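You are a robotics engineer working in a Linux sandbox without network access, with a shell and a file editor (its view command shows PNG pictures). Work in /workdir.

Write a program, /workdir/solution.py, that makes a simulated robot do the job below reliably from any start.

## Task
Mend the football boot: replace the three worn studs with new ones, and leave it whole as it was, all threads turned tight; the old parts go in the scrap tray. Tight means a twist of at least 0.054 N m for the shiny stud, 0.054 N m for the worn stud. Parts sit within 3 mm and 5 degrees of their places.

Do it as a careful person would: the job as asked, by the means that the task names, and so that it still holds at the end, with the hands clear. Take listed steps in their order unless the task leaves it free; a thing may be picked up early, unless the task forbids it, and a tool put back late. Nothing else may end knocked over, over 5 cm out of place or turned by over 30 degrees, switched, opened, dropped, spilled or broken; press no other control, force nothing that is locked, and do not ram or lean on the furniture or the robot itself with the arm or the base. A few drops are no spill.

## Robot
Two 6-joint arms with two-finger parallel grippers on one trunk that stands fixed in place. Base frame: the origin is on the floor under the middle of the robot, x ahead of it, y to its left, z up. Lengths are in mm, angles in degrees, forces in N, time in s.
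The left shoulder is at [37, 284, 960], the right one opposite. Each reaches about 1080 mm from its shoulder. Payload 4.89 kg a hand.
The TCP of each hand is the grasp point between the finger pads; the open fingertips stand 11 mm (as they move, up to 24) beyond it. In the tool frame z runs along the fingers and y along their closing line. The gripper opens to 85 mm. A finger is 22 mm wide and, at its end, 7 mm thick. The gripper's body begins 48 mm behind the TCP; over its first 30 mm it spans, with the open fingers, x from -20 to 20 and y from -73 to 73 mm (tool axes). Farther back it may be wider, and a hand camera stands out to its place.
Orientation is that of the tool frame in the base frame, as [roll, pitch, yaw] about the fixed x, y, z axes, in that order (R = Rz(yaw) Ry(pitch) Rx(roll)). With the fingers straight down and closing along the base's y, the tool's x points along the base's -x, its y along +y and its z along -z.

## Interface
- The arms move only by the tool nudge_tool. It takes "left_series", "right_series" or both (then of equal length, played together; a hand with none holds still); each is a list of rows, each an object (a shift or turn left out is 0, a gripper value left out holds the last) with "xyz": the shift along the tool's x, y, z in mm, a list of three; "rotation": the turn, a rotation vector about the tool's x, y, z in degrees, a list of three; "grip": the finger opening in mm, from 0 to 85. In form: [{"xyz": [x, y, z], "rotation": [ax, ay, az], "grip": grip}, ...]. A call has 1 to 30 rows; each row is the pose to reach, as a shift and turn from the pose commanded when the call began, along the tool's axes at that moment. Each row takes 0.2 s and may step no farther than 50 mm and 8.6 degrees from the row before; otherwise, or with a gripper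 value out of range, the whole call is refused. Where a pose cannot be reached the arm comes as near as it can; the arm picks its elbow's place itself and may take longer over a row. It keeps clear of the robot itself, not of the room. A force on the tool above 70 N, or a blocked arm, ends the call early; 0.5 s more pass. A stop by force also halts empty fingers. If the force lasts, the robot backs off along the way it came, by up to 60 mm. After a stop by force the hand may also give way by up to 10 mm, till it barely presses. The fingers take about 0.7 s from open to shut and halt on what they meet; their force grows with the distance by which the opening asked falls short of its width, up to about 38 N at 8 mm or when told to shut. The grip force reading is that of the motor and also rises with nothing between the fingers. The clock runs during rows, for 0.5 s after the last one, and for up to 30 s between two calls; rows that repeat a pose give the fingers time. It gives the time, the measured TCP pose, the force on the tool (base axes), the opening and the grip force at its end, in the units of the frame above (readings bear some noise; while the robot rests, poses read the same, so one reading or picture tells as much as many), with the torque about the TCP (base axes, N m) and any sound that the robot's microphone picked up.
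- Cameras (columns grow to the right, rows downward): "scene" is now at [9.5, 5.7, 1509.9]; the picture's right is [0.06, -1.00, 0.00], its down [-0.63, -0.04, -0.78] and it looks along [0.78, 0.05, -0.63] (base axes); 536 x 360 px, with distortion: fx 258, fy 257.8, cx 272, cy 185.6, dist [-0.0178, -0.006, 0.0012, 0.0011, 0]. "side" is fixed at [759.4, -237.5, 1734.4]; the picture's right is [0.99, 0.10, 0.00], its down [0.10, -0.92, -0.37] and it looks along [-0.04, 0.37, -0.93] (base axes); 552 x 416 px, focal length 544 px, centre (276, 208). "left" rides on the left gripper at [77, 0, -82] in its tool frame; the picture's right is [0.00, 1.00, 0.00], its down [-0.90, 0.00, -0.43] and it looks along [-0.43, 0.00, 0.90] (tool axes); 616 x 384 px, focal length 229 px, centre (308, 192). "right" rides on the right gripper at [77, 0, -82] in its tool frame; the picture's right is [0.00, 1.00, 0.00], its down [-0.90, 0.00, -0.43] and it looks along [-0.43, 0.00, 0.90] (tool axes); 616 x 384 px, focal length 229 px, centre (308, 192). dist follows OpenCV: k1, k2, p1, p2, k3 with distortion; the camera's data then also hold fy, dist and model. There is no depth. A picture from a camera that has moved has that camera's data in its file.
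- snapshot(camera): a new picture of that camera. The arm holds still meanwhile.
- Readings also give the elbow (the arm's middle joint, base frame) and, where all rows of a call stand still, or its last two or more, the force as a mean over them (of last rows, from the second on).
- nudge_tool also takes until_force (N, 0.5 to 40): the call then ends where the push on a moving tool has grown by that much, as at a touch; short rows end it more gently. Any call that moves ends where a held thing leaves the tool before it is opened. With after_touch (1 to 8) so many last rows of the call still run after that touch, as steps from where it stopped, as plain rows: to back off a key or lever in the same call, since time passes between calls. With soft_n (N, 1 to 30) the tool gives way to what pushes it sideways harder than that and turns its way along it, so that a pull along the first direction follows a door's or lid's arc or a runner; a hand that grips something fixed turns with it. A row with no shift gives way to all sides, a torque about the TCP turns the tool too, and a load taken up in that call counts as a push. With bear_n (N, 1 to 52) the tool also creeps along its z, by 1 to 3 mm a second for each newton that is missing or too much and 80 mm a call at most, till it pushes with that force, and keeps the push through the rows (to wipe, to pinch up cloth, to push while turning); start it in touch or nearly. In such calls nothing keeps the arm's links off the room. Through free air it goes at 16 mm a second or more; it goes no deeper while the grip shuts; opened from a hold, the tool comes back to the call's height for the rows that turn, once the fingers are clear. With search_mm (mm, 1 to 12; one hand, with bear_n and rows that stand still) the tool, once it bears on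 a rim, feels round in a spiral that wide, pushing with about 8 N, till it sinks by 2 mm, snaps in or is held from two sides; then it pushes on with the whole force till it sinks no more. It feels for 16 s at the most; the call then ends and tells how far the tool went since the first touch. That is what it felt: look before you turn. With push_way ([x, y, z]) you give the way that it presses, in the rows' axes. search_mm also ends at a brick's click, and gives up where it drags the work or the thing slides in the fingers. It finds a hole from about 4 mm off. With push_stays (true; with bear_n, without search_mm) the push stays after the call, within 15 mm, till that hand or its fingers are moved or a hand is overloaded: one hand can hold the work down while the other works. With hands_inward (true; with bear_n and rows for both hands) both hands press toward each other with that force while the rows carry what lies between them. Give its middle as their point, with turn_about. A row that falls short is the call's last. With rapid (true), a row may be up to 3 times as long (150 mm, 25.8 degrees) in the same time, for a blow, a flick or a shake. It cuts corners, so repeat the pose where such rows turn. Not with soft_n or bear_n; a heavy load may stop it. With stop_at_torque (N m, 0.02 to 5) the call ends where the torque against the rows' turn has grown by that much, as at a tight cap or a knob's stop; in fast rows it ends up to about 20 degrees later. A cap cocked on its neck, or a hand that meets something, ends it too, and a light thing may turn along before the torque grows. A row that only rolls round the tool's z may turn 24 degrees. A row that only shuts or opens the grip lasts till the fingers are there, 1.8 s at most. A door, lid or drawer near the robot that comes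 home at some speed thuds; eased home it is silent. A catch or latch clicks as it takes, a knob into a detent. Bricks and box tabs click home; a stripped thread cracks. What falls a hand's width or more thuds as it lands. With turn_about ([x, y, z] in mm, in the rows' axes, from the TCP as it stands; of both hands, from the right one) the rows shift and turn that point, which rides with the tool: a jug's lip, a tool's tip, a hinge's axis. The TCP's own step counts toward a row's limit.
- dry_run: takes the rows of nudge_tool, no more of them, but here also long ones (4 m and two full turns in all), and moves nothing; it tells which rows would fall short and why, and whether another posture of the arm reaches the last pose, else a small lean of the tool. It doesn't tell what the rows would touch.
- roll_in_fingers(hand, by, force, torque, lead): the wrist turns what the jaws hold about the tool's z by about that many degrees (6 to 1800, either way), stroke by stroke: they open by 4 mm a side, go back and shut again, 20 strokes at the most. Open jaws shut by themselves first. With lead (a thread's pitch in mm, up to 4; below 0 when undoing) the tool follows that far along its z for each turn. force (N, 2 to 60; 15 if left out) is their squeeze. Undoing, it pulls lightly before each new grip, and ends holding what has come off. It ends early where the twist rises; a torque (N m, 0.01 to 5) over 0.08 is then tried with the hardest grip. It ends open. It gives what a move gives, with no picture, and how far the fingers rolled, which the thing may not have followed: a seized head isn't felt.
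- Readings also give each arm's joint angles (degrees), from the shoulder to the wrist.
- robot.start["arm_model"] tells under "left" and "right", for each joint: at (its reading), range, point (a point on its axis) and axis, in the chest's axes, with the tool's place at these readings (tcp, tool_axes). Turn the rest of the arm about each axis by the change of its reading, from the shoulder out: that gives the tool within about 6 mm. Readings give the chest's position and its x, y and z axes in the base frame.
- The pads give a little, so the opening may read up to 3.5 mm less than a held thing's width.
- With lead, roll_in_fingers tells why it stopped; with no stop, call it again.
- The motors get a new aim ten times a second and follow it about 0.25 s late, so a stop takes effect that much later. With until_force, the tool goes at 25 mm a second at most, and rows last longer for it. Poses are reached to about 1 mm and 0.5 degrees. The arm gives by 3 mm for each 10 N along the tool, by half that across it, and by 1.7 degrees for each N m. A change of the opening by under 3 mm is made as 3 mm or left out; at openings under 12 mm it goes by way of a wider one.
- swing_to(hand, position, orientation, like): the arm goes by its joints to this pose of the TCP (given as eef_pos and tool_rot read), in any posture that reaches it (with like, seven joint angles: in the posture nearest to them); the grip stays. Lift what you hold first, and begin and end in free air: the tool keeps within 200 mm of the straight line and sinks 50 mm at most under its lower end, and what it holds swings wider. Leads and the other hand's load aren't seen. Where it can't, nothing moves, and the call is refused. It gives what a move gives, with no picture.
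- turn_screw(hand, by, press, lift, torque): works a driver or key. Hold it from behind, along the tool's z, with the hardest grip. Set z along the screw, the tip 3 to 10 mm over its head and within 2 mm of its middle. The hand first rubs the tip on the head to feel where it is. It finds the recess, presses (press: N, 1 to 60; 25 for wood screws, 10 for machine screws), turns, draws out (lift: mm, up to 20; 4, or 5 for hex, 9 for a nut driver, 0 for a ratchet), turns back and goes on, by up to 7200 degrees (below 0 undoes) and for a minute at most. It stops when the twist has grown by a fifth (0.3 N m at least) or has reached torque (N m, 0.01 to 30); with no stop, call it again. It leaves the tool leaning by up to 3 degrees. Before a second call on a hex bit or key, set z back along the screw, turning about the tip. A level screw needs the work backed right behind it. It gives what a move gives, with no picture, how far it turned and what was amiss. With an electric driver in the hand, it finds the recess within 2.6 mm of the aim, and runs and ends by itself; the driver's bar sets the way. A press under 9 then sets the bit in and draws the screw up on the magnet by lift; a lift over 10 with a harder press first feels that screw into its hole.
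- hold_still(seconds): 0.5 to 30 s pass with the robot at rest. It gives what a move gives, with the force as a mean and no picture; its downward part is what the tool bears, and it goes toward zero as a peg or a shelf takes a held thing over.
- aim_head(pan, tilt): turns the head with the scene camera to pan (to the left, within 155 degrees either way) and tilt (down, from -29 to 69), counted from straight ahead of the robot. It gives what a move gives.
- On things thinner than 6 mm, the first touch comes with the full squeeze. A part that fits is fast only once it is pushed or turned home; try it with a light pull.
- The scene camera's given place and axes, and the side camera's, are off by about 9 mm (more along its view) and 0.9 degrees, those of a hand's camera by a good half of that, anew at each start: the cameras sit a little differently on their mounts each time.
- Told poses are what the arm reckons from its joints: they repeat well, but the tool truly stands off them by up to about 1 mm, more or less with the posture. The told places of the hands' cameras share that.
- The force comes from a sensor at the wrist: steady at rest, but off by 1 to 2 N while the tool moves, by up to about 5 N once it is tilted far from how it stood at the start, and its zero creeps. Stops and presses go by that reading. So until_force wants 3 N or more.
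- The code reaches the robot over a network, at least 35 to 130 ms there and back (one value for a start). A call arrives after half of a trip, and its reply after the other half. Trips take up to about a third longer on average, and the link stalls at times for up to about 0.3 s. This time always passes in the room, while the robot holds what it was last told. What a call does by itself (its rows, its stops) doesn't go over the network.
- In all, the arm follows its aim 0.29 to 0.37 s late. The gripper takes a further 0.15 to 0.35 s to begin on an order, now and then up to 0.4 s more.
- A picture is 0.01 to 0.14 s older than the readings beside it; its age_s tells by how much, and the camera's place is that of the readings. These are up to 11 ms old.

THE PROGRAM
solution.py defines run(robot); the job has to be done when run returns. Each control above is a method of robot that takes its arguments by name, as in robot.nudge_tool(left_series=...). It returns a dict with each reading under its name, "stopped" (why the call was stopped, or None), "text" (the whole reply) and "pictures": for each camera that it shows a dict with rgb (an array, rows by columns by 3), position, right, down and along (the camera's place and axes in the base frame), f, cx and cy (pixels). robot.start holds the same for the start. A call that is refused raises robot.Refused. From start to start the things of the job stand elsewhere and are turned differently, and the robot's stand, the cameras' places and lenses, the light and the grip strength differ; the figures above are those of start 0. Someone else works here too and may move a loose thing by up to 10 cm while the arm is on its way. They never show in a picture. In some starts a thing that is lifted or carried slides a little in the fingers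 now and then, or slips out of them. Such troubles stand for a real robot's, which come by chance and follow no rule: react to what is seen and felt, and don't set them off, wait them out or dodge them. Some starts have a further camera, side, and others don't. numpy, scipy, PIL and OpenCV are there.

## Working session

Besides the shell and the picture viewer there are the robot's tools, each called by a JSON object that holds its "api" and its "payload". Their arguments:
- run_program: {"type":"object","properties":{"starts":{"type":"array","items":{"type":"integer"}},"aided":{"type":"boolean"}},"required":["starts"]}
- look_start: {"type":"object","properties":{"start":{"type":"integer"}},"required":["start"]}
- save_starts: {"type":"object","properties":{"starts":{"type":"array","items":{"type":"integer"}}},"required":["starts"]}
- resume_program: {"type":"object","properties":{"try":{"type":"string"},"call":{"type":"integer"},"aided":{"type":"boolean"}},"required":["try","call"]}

Start 0 reads:
time: 0.0
left_eef_pos: [521.4, 205.0, 1157.1]
left_tool_rot: [180.0, 0.0, 179.9]
left_contact_force: [0.0, 0.0, 0.0]
left_wrist_torque: [0.0, 0.0, 0.0]
left_width: 85.2
left_finger_force: 0.1
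left_joint angles: [9.7, -0.1, 0.0, 88.1, 87.9, 90.0, 9.6]
left_elbow: [57.9, 413.0, 1384.9]
right_eef_pos: [520.9, -207.1, 1199.7]
right_tool_rot: [180.0, 0.1, 179.9]
right_contact_force: [0.0, 0.0, 0.0]
right_wrist_torque: [0.0, 0.0, 0.0]
right_width: 85.2
right_finger_force: 0.2
right_joint angles: [9.5, 0.2, 0.0, 81.4, 81.7, 90.0, 9.5]
right_elbow: [60.1, -413.0, 1385.1]
chest position: [-0.2, 0.1, 959.9]
chest axes: [[1.0, -0.0004, 0.0], [0.0004, 1.0, 0.0], [0.0, 0.0, 1.0]]
head pan, tilt: [3.4, 38.9]
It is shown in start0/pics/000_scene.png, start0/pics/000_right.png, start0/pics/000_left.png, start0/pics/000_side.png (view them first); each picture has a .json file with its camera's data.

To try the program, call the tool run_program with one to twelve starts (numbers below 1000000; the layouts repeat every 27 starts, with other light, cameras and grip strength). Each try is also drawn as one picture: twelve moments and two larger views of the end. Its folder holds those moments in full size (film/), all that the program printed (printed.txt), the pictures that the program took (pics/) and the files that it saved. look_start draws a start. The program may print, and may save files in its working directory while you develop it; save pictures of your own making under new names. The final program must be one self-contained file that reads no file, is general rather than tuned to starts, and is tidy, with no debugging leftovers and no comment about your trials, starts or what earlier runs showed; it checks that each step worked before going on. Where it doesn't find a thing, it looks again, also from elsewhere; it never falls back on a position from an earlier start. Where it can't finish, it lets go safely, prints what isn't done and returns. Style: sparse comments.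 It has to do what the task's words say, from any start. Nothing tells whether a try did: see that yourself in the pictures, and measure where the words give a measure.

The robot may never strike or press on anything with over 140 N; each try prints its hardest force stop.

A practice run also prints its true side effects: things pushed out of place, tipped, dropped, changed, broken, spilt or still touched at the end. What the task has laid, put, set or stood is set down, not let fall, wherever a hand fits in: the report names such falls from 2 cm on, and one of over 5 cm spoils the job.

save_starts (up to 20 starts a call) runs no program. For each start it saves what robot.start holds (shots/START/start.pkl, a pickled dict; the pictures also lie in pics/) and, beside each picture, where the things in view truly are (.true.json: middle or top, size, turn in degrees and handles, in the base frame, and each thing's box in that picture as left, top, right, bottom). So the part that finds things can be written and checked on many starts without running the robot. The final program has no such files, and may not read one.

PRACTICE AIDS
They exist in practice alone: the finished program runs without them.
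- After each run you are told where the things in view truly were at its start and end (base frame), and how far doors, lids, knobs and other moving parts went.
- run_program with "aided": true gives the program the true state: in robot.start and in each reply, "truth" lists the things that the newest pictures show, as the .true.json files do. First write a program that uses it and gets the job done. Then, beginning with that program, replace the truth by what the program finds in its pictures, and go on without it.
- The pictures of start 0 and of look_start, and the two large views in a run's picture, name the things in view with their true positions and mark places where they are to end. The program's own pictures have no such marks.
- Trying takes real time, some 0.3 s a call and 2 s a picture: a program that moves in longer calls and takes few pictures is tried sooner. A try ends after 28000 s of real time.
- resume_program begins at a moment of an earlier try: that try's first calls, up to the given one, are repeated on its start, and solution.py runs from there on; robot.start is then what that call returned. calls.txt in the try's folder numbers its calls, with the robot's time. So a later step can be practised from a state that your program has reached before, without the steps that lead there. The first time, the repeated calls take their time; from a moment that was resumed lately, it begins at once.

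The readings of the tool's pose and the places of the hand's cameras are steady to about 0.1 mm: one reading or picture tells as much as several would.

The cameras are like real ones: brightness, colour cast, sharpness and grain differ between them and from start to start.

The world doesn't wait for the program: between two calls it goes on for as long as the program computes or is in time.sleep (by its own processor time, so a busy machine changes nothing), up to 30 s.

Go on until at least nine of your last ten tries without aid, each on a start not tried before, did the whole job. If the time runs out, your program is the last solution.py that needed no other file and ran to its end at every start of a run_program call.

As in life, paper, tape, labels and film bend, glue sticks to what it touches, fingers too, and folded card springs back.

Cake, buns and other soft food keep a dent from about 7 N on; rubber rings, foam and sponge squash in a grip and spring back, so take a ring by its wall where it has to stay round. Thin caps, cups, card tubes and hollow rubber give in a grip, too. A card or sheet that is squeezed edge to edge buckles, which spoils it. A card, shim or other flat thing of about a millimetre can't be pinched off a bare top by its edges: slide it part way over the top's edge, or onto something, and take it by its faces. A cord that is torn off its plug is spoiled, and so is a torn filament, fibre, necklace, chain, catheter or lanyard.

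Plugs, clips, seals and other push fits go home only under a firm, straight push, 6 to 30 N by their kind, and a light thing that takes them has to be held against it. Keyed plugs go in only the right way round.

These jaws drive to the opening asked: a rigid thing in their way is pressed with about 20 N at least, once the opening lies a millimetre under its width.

```bash
cd /workdir && ls -laR . | head -50 && cat start0/pics/*.json
```

```text
.:
total 16
drwxr-xr-x  4 agent agent 4096 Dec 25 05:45 .
drwxr-xr-x 22 root  root  4096 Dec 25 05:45 ..
drwxr-xr-x  2 agent agent 4096 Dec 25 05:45 pics
drwxr-xr-x  3 agent agent 4096 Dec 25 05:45 start0

./pics:
total 8
drwxr-xr-x 2 agent agent 4096 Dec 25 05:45 .
drwxr-xr-x 4 agent agent 4096 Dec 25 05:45 ..

./start0:
total 12
drwxr-xr-x 3 agent agent 4096 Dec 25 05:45 .
drwxr-xr-x 4 agent agent 4096 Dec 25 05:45 ..
drwxr-xr-x 2 agent agent 4096 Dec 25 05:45 pics

./start0/pics:
total 1356
drwxr-xr-x 2 agent agent   4096 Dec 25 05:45 .
drwxr-xr-x 3 agent agent   4096 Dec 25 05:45 ..
-rw-r--r-- 1 agent agent    192 Jan  1  1970 000_left.json
-rw-r--r-- 1 agent agent 352764 Jan  1  1970 000_left.png
-rw-r--r-- 1 agent agent    194 Jan  1  1970 000_right.json
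-rw-r--r-- 1 agent agent 383010 Jan  1  1970 000_right.png
-rw-r--r-- 1 agent agent    269 Jan  1  1970 000_scene.json
-rw-r--r-- 1 agent agent 309347 Jan  1  1970 000_scene.png
-rw-r--r-- 1 agent agent    195 Jan  1  1970 000_side.json
-rw-r--r-- 1 agent agent 310625 Jan  1  1970 000_side.png
{"position": [444.3, 205.2, 1238.4], "right": [0.0027, 1.0, 0.0001], "down": [0.903, -0.0025, 0.4297], "along": [0.4297, -0.0011, -0.903], "f": 229.2, "cx": 308.0, "cy": 192.0, "age_s": 0.046}{"position": [443.5, -207.3, 1280.7], "right": [0.0025, 1.0, 0.0009], "down": [0.9025, -0.0027, 0.4308], "along": [0.4308, -0.0002, -0.9025], "f": 229.2, "cx": 308.0, "cy": 192.0, "age_s": 0.04}{"position": [9.5, 5.7, 1509.9], "right": [0.0584, -0.9983, 0.0], "down": [-0.627, -0.0367, -0.7781], "along": [0.7768, 0.0454, -0.6281], "f": 258.0, "cx": 272.0, "cy": 185.6, "fy": 257.8, "dist": [-0.0178, -0.006, 0.0012, 0.0011, 0], "model": "radial", "age_s": 0.044}{"position": [759.4, -237.5, 1734.4], "right": [0.9945, 0.105, 0.0], "down": [0.0976, -0.9246, -0.3683], "along": [-0.0387, 0.3662, -0.9297], "f": 543.8, "cx": 276.0, "cy": 208.0, "age_s": 0.086}
```

View /workdir/start0/pics/000_scene.png

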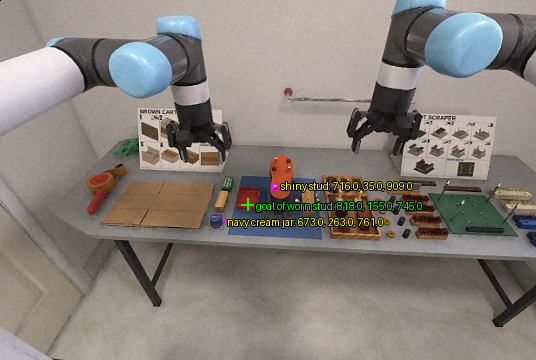

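View /workdir/start0/pics/000_right.png

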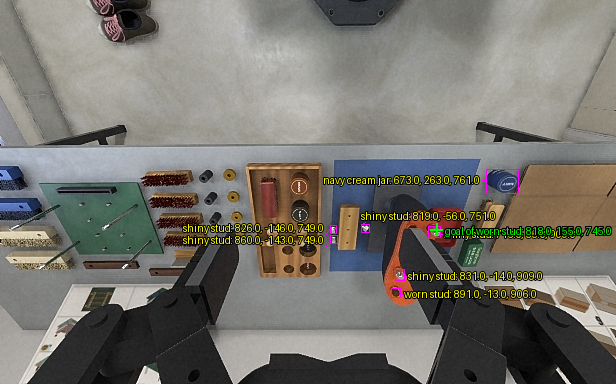

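View /workdir/start0/pics/000_left.png

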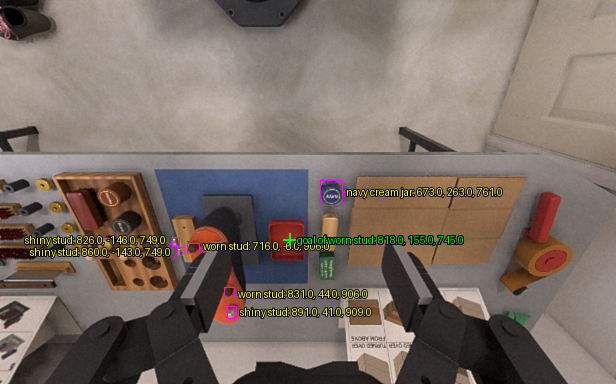

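View /workdir/start0/pics/000_side.png

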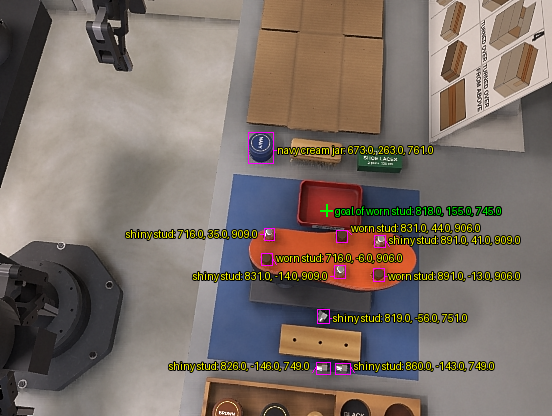

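{"api": "save_starts", "payload": {"starts": [0,1,2,3,4,5,6,7,8,9,10,11,12,13,14,15,16,17,18,19]}}

```text
shots/0: start.pkl, pics/000_scene.true.json, pics/000_right.true.json, pics/000_left.true.json, pics/000_side.true.json
shots/1: start.pkl, pics/000_scene.true.json, pics/000_right.true.json, pics/000_left.true.json, pics/000_side.true.json
shots/2: start.pkl, pics/000_scene.true.json, pics/000_right.true.json, pics/000_left.true.json, pics/000_side.true.json
shots/3: start.pkl, pics/000_scene.true.json, pics/000_right.true.json, pics/000_left.true.json, pics/000_side.true.json
shots/4: start.pkl, pics/000_scene.true.json, pics/000_right.true.json, pics/000_left.true.json, pics/000_side.true.json
shots/5: start.pkl, pics/000_scene.true.json, pics/000_right.true.json, pics/000_left.true.json, pics/000_side.true.json
shots/6: start.pkl, pics/000_scene.true.json, pics/000_right.true.json, pics/000_left.true.json, pics/000_side.true.json
shots/7: start.pkl, pics/000_scene.true.json, pics/000_right.true.json, pics/000_left.true.json, pics/000_side.true.json
shots/8: start.pkl, pics/000_scene.true.json, pics/000_right.true.json, pics/000_left.true.json, pics/000_side.true.json
shots/9: start.pkl, pics/000_scene.true.json, pics/000_right.true.json, pics/000_left.true.json, pics/000_side.true.json
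shots/10: start.pkl, pics/000_scene.true.json, pics/000_right.true.json, pics/000_left.true.json, pics/000_side.true.json
shots/11: start.pkl, pics/000_scene.true.json, pics/000_right.true.json, pics/000_left.true.json, pics/000_side.true.json
shots/12: start.pkl, pics/000_scene.true.json, pics/000_right.true.json, pics/000_left.true.json, pics/000_side.true.json
shots/13: start.pkl, pics/000_scene.true.json, pics/000_right.true.json, pics/000_left.true.json, pics/000_side.true.json
shots/14: start.pkl, pics/000_scene.true.json, pics/000_right.true.json, pics/000_left.true.json, pics/000_side.true.json
shots/15: start.pkl, pics/000_scene.true.json, pics/000_right.true.json, pics/000_left.true.json, pics/000_side.true.json
shots/16: start.pkl, pics/000_scene.true.json, pics/000_right.true.json, pics/000_left.true.json, pics/000_side.true.json
shots/17: start.pkl, pics/000_scene.true.json, pics/000_right.true.json, pics/000_left.true.json, pics/000_side.true.json
shots/18: start.pkl, pics/000_scene.true.json, pics/000_right.true.json, pics/000_left.true.json, pics/000_side.true.json
shots/19: start.pkl, pics/000_scene.true.json, pics/000_right.true.json, pics/000_left.true.json, pics/000_side.true.json
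```

```bash
cd /workdir && nproc && free -g && python3 -c "
import sys, numpy, scipy, cv2, PIL; print(sys.version, numpy.__version__, scipy.__version__, cv2.__version__, PIL.__version__)"; pip list 2>/dev/null | head -50
```

```text
2
               total        used        free      shared  buff/cache   available
Mem:               3           0           3           0           0           3
Swap:              0           0           0
3.13.15 (main, Aug  5 2026, 12:25:43) [GCC 15.3.0] 2.3.5 1.16.1 4.12.0 12.3.0
```

{"api": "save_starts", "payload": {"starts": [20,21,22,23,24,25,26,27,28,29]}}

```text
shots/20: start.pkl, pics/000_scene.true.json, pics/000_right.true.json, pics/000_left.true.json, pics/000_side.true.json
shots/21: start.pkl, pics/000_scene.true.json, pics/000_right.true.json, pics/000_left.true.json, pics/000_side.true.json
shots/22: start.pkl, pics/000_scene.true.json, pics/000_right.true.json, pics/000_left.true.json, pics/000_side.true.json
shots/23: start.pkl, pics/000_scene.true.json, pics/000_right.true.json, pics/000_left.true.json, pics/000_side.true.json
shots/24: start.pkl, pics/000_scene.true.json, pics/000_right.true.json, pics/000_left.true.json, pics/000_side.true.json
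shots/25: start.pkl, pics/000_scene.true.json, pics/000_right.true.json, pics/000_left.true.json, pics/000_side.true.json
shots/26: start.pkl, pics/000_scene.true.json, pics/000_right.true.json, pics/000_left.true.json, pics/000_side.true.json
shots/27: start.pkl, pics/000_scene.true.json, pics/000_right.true.json, pics/000_left.true.json, pics/000_side.true.json
shots/28: start.pkl, pics/000_scene.true.json, pics/000_right.true.json, pics/000_left.true.json, pics/000_side.true.json
shots/29: start.pkl, pics/000_scene.true.json, pics/000_right.true.json, pics/000_left.true.json, pics/000_side.true.json
```

```bash
cd /workdir && ls shots/0 shots/0/pics; cat shots/0/pics/000_side.true.json; echo; python3 -c "
import pickle
s=pickle.load(open('shots/0/start.pkl','rb'))
for k,v in s.items():
    if k=='pictures':
        for c,p in v.items(): print(c,{a:(b.shape if a=='rgb' else b) for a,b in p.items()})
    else: print(k,':',v)
"
```

```text
shots/0:
pics
start.pkl

shots/0/pics:
000_left.json
000_left.png
000_left.true.json
000_right.json
000_right.png
000_right.true.json
000_scene.json
000_scene.png
000_scene.true.json
000_side.json
000_side.png
000_side.true.json
{"time_s": 0.0, "things": [{"name": "shiny stud", "centre": [826.0, -146.0, 749.0], "size": [16.0, 18.0, 24.0], "yaw": -169.0, "tilt": 90, "foot_top_z": [741.0, 757.0], "box": [316, 362, 330, 374]}, {"name": "shiny stud", "centre": [716.0, 35.0, 909.0], "size": [16.0, 18.0, 24.0], "yaw": 0.0, "tilt": 0, "foot_top_z": [897.0, 922.0], "box": [264, 228, 274, 240]}, {"name": "shiny stud", "centre": [831.0, -14.0, 909.0], "size": [16.0, 18.0, 24.0], "yaw": 0.0, "tilt": 0, "foot_top_z": [897.0, 922.0], "box": [334, 265, 345, 278]}, {"name": "shiny stud", "centre": [860.0, -143.0, 749.0], "size": [16.0, 18.0, 24.0],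 "yaw": 176.0, "tilt": 90, "foot_top_z": [741.0, 757.0], "box": [335, 363, 350, 374]}, {"name": "shiny stud", "centre": [819.0, -56.0, 751.0], "size": [16.0, 18.0, 24.0], "yaw": 109.0, "tilt": 113, "foot_top_z": [736.0, 766.0], "box": [317, 309, 329, 323]}, {"name": "shiny stud", "centre": [891.0, 41.0, 909.0], "size": [16.0, 18.0, 24.0], "yaw": 0.0, "tilt": 0, "foot_top_z": [897.0, 922.0], "box": [374, 235, 385, 247]}, {"name": "worn stud", "centre": [716.0, -6.0, 906.0], "size": [16.0, 18.0, 18.0], "yaw": 0.0, "tilt": 0, "foot_top_z": [897.0, 915.0], "box": [261, 253, 272, 265]}, {"name": "worn stud", "centre": [831.0, 44.0, 906.0], "size": [16.0, 18.0, 18.0], "yaw": 0.0, "tilt": 0, "foot_top_z": [897.0, 915.0], "box": [336, 230, 347, 242]}, {"name": "worn stud", "centre": [891.0, -13.0, 906.0], "size": [16.0, 18.0, 18.0], "yaw": 0.0, "tilt": 0, "foot_top_z": [897.0, 915.0], "box": [373, 268, 384, 281]}, {"name": "scrap tray", "top": [818.0, 155.0, 745.0], "size": [114.0, 84.0], "yaw": 0.0}, {"name": "navy cream jar", "centre": [673.0, 263.0, 761.0], "size": [48.0, 48.0, 42.0], "yaw": -90.0, "tilt": 0, "foot_top_z": [740.0, 782.0], "box": [248, 132, 273, 163]}]}
stopped : None
text : time: 0.0
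left_eef_pos: [521.4, 205.0, 1157.1]
left_tool_rot: [180.0, 0.0, 179.9]
left_contact_force: [0.0, 0.0, 0.0]
left_wrist_torque: [0.0, 0.0, 0.0]
left_width: 85.2
left_finger_force: 0.1
left_joint angles: [9.7, -0.1, 0.0, 88.1, 87.9, 90.0, 9.6]
left_elbow: [57.9, 413.0, 1384.9]
right_eef_pos: [520.9, -207.1, 1199.7]
right_tool_rot: [180.0, 0.1, 179.9]
right_contact_force: [0.0, 0.0, 0.0]
right_wrist_torque: [0.0, 0.0, 0.0]
right_width: 85.2
right_finger_force: 0.2
right_joint angles: [9.5, 0.2, 0.0, 81.4, 81.7, 90.0, 9.5]
right_elbow: [60.1, -413.0, 1385.1]
chest position: [-0.2, 0.1, 959.9]
chest axes: [[1.0, -0.0004, 0.0], [0.0004, 1.0, 0.0], [0.0, 0.0, 1.0]]
head pan, tilt: [3.4, 38.9]
time : 0.0
left_eef_pos : [521.4, 205.0, 1157.1]
left_tool_rot : [180.0, 0.0, 179.9]
left_contact_force : [0.0, 0.0, 0.0]
left_wrist_torque : [0.0, 0.0, 0.0]
left_width : 85.2
left_finger_force : 0.1
left_joint angles : [9.7, -0.1, 0.0, 88.1, 87.9, 90.0, 9.6]
left_elbow : [57.9, 413.0, 1384.9]
right_eef_pos : [520.9, -207.1, 1199.7]
right_tool_rot : [180.0, 0.1, 179.9]
right_contact_force : [0.0, 0.0, 0.0]
right_wrist_torque : [0.0, 0.0, 0.0]
right_width : 85.2
right_finger_force : 0.2
right_joint angles : [9.5, 0.2, 0.0, 81.4, 81.7, 90.0, 9.5]
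right_elbow : [60.1, -413.0, 1385.1]
chest position : [-0.2, 0.1, 959.9]
chest axes : [[1.0, -0.0004, 0.0], [0.0004, 1.0, 0.0], [0.0, 0.0, 1.0]]
head pan, tilt : [3.4, 38.9]
scene {'position': array([   9.5,    5.7, 1509.9]), 'right': array([ 0.0584, -0.9983,  0.    ]), 'down': array([-0.627 , -0.0367, -0.7781]), 'along': array([ 0.7768,  0.0454, -0.6281]), 'f': 258.0, 'cx': 272.0, 'cy': 185.6, 'fy': 257.8, 'dist': array([-0.0178, -0.006 ,  0.0012,  0.0011,  0.    ]), 'model': 'radial', 'age_s': 0.044, 'rgb': (360, 536, 3)}
right {'position': array([ 443.5, -207.3, 1280.7]), 'right': array([2.5e-03, 1.0e+00, 9.0e-04]), 'down': array([ 0.9025, -0.0027,  0.4308]), 'along': array([ 4.308e-01, -2.000e-04, -9.025e-01]), 'f': 229.2, 'cx': 308.0, 'cy': 192.0, 'age_s': 0.04, 'rgb': (384, 616, 3)}
left {'position': array([ 444.3,  205.2, 1238.4]), 'right': array([2.7e-03, 1.0e+00, 1.0e-04]), 'down': array([ 0.903 , -0.0025,  0.4297]), 'along': array([ 0.4297, -0.0011, -0.903 ]), 'f': 229.2, 'cx': 308.0, 'cy': 192.0, 'age_s': 0.046, 'rgb': (384, 616, 3)}
side {'position': array([ 759.4, -237.5, 1734.4]), 'right': array([0.9945, 0.105 , 0.    ]), 'down': array([ 0.0976, -0.9246, -0.3683]), 'along': array([-0.0387,  0.3662, -0.9297]), 'f': 543.8, 'cx': 276.0, 'cy': 208.0, 'age_s': 0.086, 'rgb': (416, 552, 3)}
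arm_model : {'left': {'at': [9.7, -0.13, 0.0, 88.08, 87.93, 90.0, 9.63], 'range': [[-170.0, 170.0], [-95.0, 112.0], [0.0, 0.0], [2.0, 164.0], [-66.0, 273.0], [-170.0, 170.0], [-175.0, 175.0]], 'point': [[60.0, 420.0, 0.0], [36.7, 284.0, 0.0], [36.7, 284.0, 0.0], [57.9, 413.3, 425.0], [444.0, 347.2, 439.0], [422.6, 222.1, 439.0], [521.2, 205.2, 339.0]], 'axis': [[0.0, 0.0, -1.0], [0.1685, 0.9857, 0.0], [0.0, 0.0, 0.0], [0.1685, 0.9857, 0.0], [-0.1685, -0.9857, 0.0], [0.9857, -0.1685, -0.0003], [0.0003, -0.0001, 1.0]], 'slides': [False, False, False, False, False, False, False], 'tcp': [521.1, 205.2, 197.0], 'tool_axes': [[-1.0, 0.0012, 0.0003], [0.0012, 1.0, 0.0001], [-0.0003, 0.0001, -1.0]]}, 'right': {'at': [9.49, 0.23, 0.0, 81.44, 81.73, 89.97, 9.53], 'range': [[-170.0, 170.0], [-95.0, 112.0], [0.0, 0.0], [2.0, 164.0], [-66.0, 273.0], [-170.0, 170.0], [-175.0, 175.0]], 'point': [[60.0, -420.0, 0.0], [37.3, -283.9, 0.0], [37.3, -283.9, 0.0], [60.6, -412.8, 425.0], [443.1, -348.9, 481.8], [422.2, -223.6, 481.8], [520.9, -207.0, 381.9]], 'axis': [[0.0, 0.0, 1.0], [-0.1649, 0.9863, 0.0], [0.0, 0.0, 0.0], [-0.1649, 0.9863, 0.0], [0.1649, -0.9863, 0.0], [-0.9863, -0.1649, -0.0011], [0.001, 0.0008, -1.0]], 'slides': [False, False, False, False, False, False, False], 'tcp': [521.0, -206.9, 239.8], 'tool_axes': [[-1.0, 0.0007, -0.001], [0.0007, 1.0, 0.0008], [0.001, 0.0008, -1.0]]}}
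```

```bash
cd /workdir && mkdir -p dev v && cat > dev/summ.py <<'E'
import pickle, json, glob, os, sys
for i in range(30):
    s=pickle.load(open(f'shots/{i}/start.pkl','rb'))
    th={}
    for f in glob.glob(f'shots/{i}/pics/*.true.json'):
        for t in json.load(open(f))['things']:
            k=(t['name'],tuple(t.get('centre',t.get('top'))))
            th[k]=t
    print('== ',i,list(s['pictures']),s['left_eef_pos'],s['right_eef_pos'],s['chest position'], s['chest axes'][0], s['head pan, tilt'])
    for k in sorted(th):
        t=th[k]; print('    ',k[0],k[1],t['size'],'yaw',t['yaw'],'tilt',t.get('tilt'),t.get('foot_top_z'))
E
python3 dev/summ.py | head -200
```

```text
==  0 ['scene', 'right', 'left', 'side'] [521.4, 205.0, 1157.1] [520.9, -207.1, 1199.7] [-0.2, 0.1, 959.9] [1.0, -0.0004, 0.0] [3.4, 38.9]
     navy cream jar (673.0, 263.0, 761.0) [48.0, 48.0, 42.0] yaw -90.0 tilt 0 [740.0, 782.0]
     scrap tray (818.0, 155.0, 745.0) [114.0, 84.0] yaw 0.0 tilt None None
     shiny stud (716.0, 35.0, 909.0) [16.0, 18.0, 24.0] yaw 0.0 tilt 0 [897.0, 922.0]
     shiny stud (819.0, -56.0, 751.0) [16.0, 18.0, 24.0] yaw 109.0 tilt 113 [736.0, 766.0]
     shiny stud (826.0, -146.0, 749.0) [16.0, 18.0, 24.0] yaw -169.0 tilt 90 [741.0, 757.0]
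     shiny stud (831.0, -14.0, 909.0) [16.0, 18.0, 24.0] yaw 0.0 tilt 0 [897.0, 922.0]
     shiny stud (860.0, -143.0, 749.0) [16.0, 18.0, 24.0] yaw 176.0 tilt 90 [741.0, 757.0]
     shiny stud (891.0, 41.0, 909.0) [16.0, 18.0, 24.0] yaw 0.0 tilt 0 [897.0, 922.0]
     worn stud (716.0, -6.0, 906.0) [16.0, 18.0, 18.0] yaw 0.0 tilt 0 [897.0, 915.0]
     worn stud (831.0, 44.0, 906.0) [16.0, 18.0, 18.0] yaw 0.0 tilt 0 [897.0, 915.0]
     worn stud (891.0, -13.0, 906.0) [16.0, 18.0, 18.0] yaw 0.0 tilt 0 [897.0, 915.0]
==  1 ['scene', 'right', 'left', 'side'] [559.8, 255.5, 1140.0] [550.3, -107.0, 1111.2] [-0.2, 0.1, 960.1] [1.0, 0.0, 0.0] [7.1, 39.8]
     black cream jar (752.0, -136.0, 769.0) [48.0, 48.0, 42.0] yaw 0.0 tilt 0 [748.0, 790.0]
     brown cream jar (674.0, -136.0, 769.0) [48.0, 48.0, 42.0] yaw 0.0 tilt 0 [748.0, 790.0]
     football boot (818.0, 115.0, 822.0) [269.0, 120.0, 161.0] yaw 0.0 tilt 0 [741.0, 902.0]
     navy cream jar (673.0, 363.0, 761.0) [48.0, 48.0, 42.0] yaw -90.0 tilt 0 [740.0, 782.0]
     scrap tray (835.0, 258.0, 745.0) [114.0, 84.0] yaw 0.0 tilt None None
     shine brush (712.0, -213.0, 768.0) [100.0, 36.0, 40.0] yaw 0.0 tilt 0 [748.0, 788.0]
     shiny stud (716.0, 135.0, 909.0) [16.0, 18.0, 24.0] yaw 0.0 tilt 0 [897.0, 922.0]
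     shiny stud (732.0, 36.0, 749.0) [16.0, 18.0, 24.0] yaw 125.0 tilt 90 [738.0, 761.0]
     shiny stud (831.0, 86.0, 909.0) [16.0, 18.0, 24.0] yaw 0.0 tilt 0 [897.0, 922.0]
     shiny stud (884.0, 44.0, 749.0) [16.0, 18.0, 24.0] yaw 79.0 tilt 90 [738.0, 761.0]
     shiny stud (891.0, 141.0, 909.0) [16.0, 18.0, 24.0] yaw 0.0 tilt 0 [897.0, 922.0]
     shiny stud (903.0, -16.0, 749.0) [16.0, 18.0, 24.0] yaw 97.0 tilt 90 [741.0, 757.0]
     thumb nut (658.0, -312.0, 747.0) [30.0, 30.0, 14.0] yaw -90.0 tilt 0 [740.0, 754.0]
     worn stud (716.0, 94.0, 906.0) [16.0, 18.0, 18.0] yaw 0.0 tilt 0 [897.0, 915.0]
     worn stud (831.0, 144.0, 906.0) [16.0, 18.0, 18.0] yaw 0.0 tilt 0 [897.0, 915.0]
     worn stud (891.0, 87.0, 906.0) [16.0, 18.0, 18.0] yaw 0.0 tilt 0 [897.0, 915.0]
==  2 ['scene', 'right', 'left', 'side'] [588.7, 272.7, 1108.3] [591.3, -280.0, 1103.8] [0.1, -0.0, 959.9] [1.0, -0.0004, 0.0] [6.8, 39.9]
     black cream jar (752.0, -236.0, 769.0) [48.0, 48.0, 42.0] yaw 0.0 tilt 0 [748.0, 790.0]
     brown cream jar (674.0, -236.0, 769.0) [48.0, 48.0, 42.0] yaw 0.0 tilt 0 [748.0, 790.0]
     navy cream jar (673.0, 263.0, 761.0) [48.0, 48.0, 42.0] yaw -90.0 tilt 0 [740.0, 782.0]
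     scrap tray (818.0, 155.0, 745.0) [114.0, 84.0] yaw 0.0 tilt None None
     shine brush (712.0, -313.0, 768.0) [100.0, 36.0, 40.0] yaw 0.0 tilt 0 [748.0, 788.0]
     shiny stud (716.0, 35.0, 909.0) [16.0, 18.0, 24.0] yaw 0.0 tilt 0 [897.0, 922.0]
     shiny stud (773.0, -105.0, 768.0) [16.0, 18.0, 24.0] yaw -90.0 tilt 0 [756.0, 780.0]
     shiny stud (831.0, -14.0, 909.0) [16.0, 18.0, 24.0] yaw 0.0 tilt 0 [897.0, 922.0]
     shiny stud (863.0, -105.0, 768.0) [16.0, 18.0, 24.0] yaw -90.0 tilt 0 [756.0, 780.0]
     shiny stud (887.0, -56.0, 751.0) [16.0, 18.0, 24.0] yaw 66.0 tilt 115 [736.0, 767.0]
     shiny stud (891.0, 41.0, 909.0) [16.0, 18.0, 24.0] yaw 0.0 tilt 0 [897.0, 922.0]
     suede brush (783.0, 263.0, 760.0) [100.0, 36.0, 40.0] yaw -2.0 tilt 0 [740.0, 780.0]
     thumb nut (658.0, -412.0, 747.0) [30.0, 30.0, 14.0] yaw -90.0 tilt 0 [740.0, 754.0]
     worn stud (716.0, -6.0, 906.0) [16.0, 18.0, 18.0] yaw 0.0 tilt 0 [897.0, 915.0]
     worn stud (831.0, 44.0, 906.0) [16.0, 18.0, 18.0] yaw 0.0 tilt 0 [897.0, 915.0]
     worn stud (891.0, -13.0, 906.0) [16.0, 18.0, 18.0] yaw 0.0 tilt 0 [897.0, 915.0]
==  3 ['scene', 'right', 'left', 'side'] [520.5, 208.2, 1199.5] [501.4, -250.9, 1187.0] [0.0, 0.1, 959.9] [1.0, -0.0004, 0.0] [-6.3, 39.6]
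     scrap tray (818.0, 105.0, 745.0) [114.0, 84.0] yaw 0.0 tilt None None
     shiny stud (716.0, -15.0, 909.0) [16.0, 18.0, 24.0] yaw 0.0 tilt 0 [897.0, 922.0]
     shiny stud (773.0, -194.0, 749.0) [16.0, 18.0, 24.0] yaw -38.0 tilt 90 [741.0, 757.0]
     shiny stud (831.0, -64.0, 909.0) [16.0, 18.0, 24.0] yaw 0.0 tilt 0 [897.0, 922.0]
     shiny stud (875.0, -119.0, 749.0) [16.0, 18.0, 24.0] yaw 168.0 tilt 90 [741.0, 757.0]
     shiny stud (891.0, -9.0, 909.0) [16.0, 18.0, 24.0] yaw 0.0 tilt 0 [897.0, 922.0]
     shiny stud (896.0, -190.0, 749.0) [16.0, 18.0, 24.0] yaw -38.0 tilt 90 [741.0, 757.0]
     worn stud (716.0, -56.0, 906.0) [16.0, 18.0, 18.0] yaw 0.0 tilt 0 [897.0, 915.0]
     worn stud (831.0, -6.0, 906.0) [16.0, 18.0, 18.0] yaw 0.0 tilt 0 [897.0, 915.0]
     worn stud (891.0, -63.0, 906.0) [16.0, 18.0, 18.0] yaw 0.0 tilt 0 [897.0, 915.0]
==  4 ['scene', 'right', 'left', 'side'] [591.0, 208.8, 1120.6] [559.2, -348.8, 1191.2] [-0.0, -0.1, 959.9] [1.0, 0.0, 0.0] [-5.0, 39.7]Traceback (most recent call last):
  File "/workdir/dev/summ.py", line 11, in <module>
    t=th[k]; print('    ',k[0],k[1],t['size'],'yaw',t['yaw'],'tilt',t.get('tilt'),t.get('foot_top_z'))
                                    ~^^^^^^^^
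KeyError: 'size'
```

```bash
cd /workdir && cat > dev/mont.py <<'E'
import pickle, numpy as np, cv2, sys
def mont(ims,cols):
    h=max(i.shape[0] for i in ims); w=max(i.shape[1] for i in ims)
    rows=(len(ims)+cols-1)//cols
    o=np.zeros((rows*h,cols*w,3),np.uint8)
    for k,i in enumerate(ims):
        o[k//cols*h:k//cols*h+i.shape[0],k%cols*w:k%cols*w+i.shape[1]]=i
    return o
if __name__=='__main__':
  for g in range(3):
    ims=[]
    for i in range(g*9,g*9+9):
        s=pickle.load(open(f'shots/{i}/start.pkl','rb'))
        im=s['pictures']['scene']['rgb'][:,:,::-1].copy()
        cv2.putText(im,str(i),(5,20),0,0.7,(0,255,0),2)
        ims.append(im)
    cv2.imwrite(f'v/scene{g}.png',mont(ims,3))
E
python3 dev/mont.py
```

```text
(no output)
```

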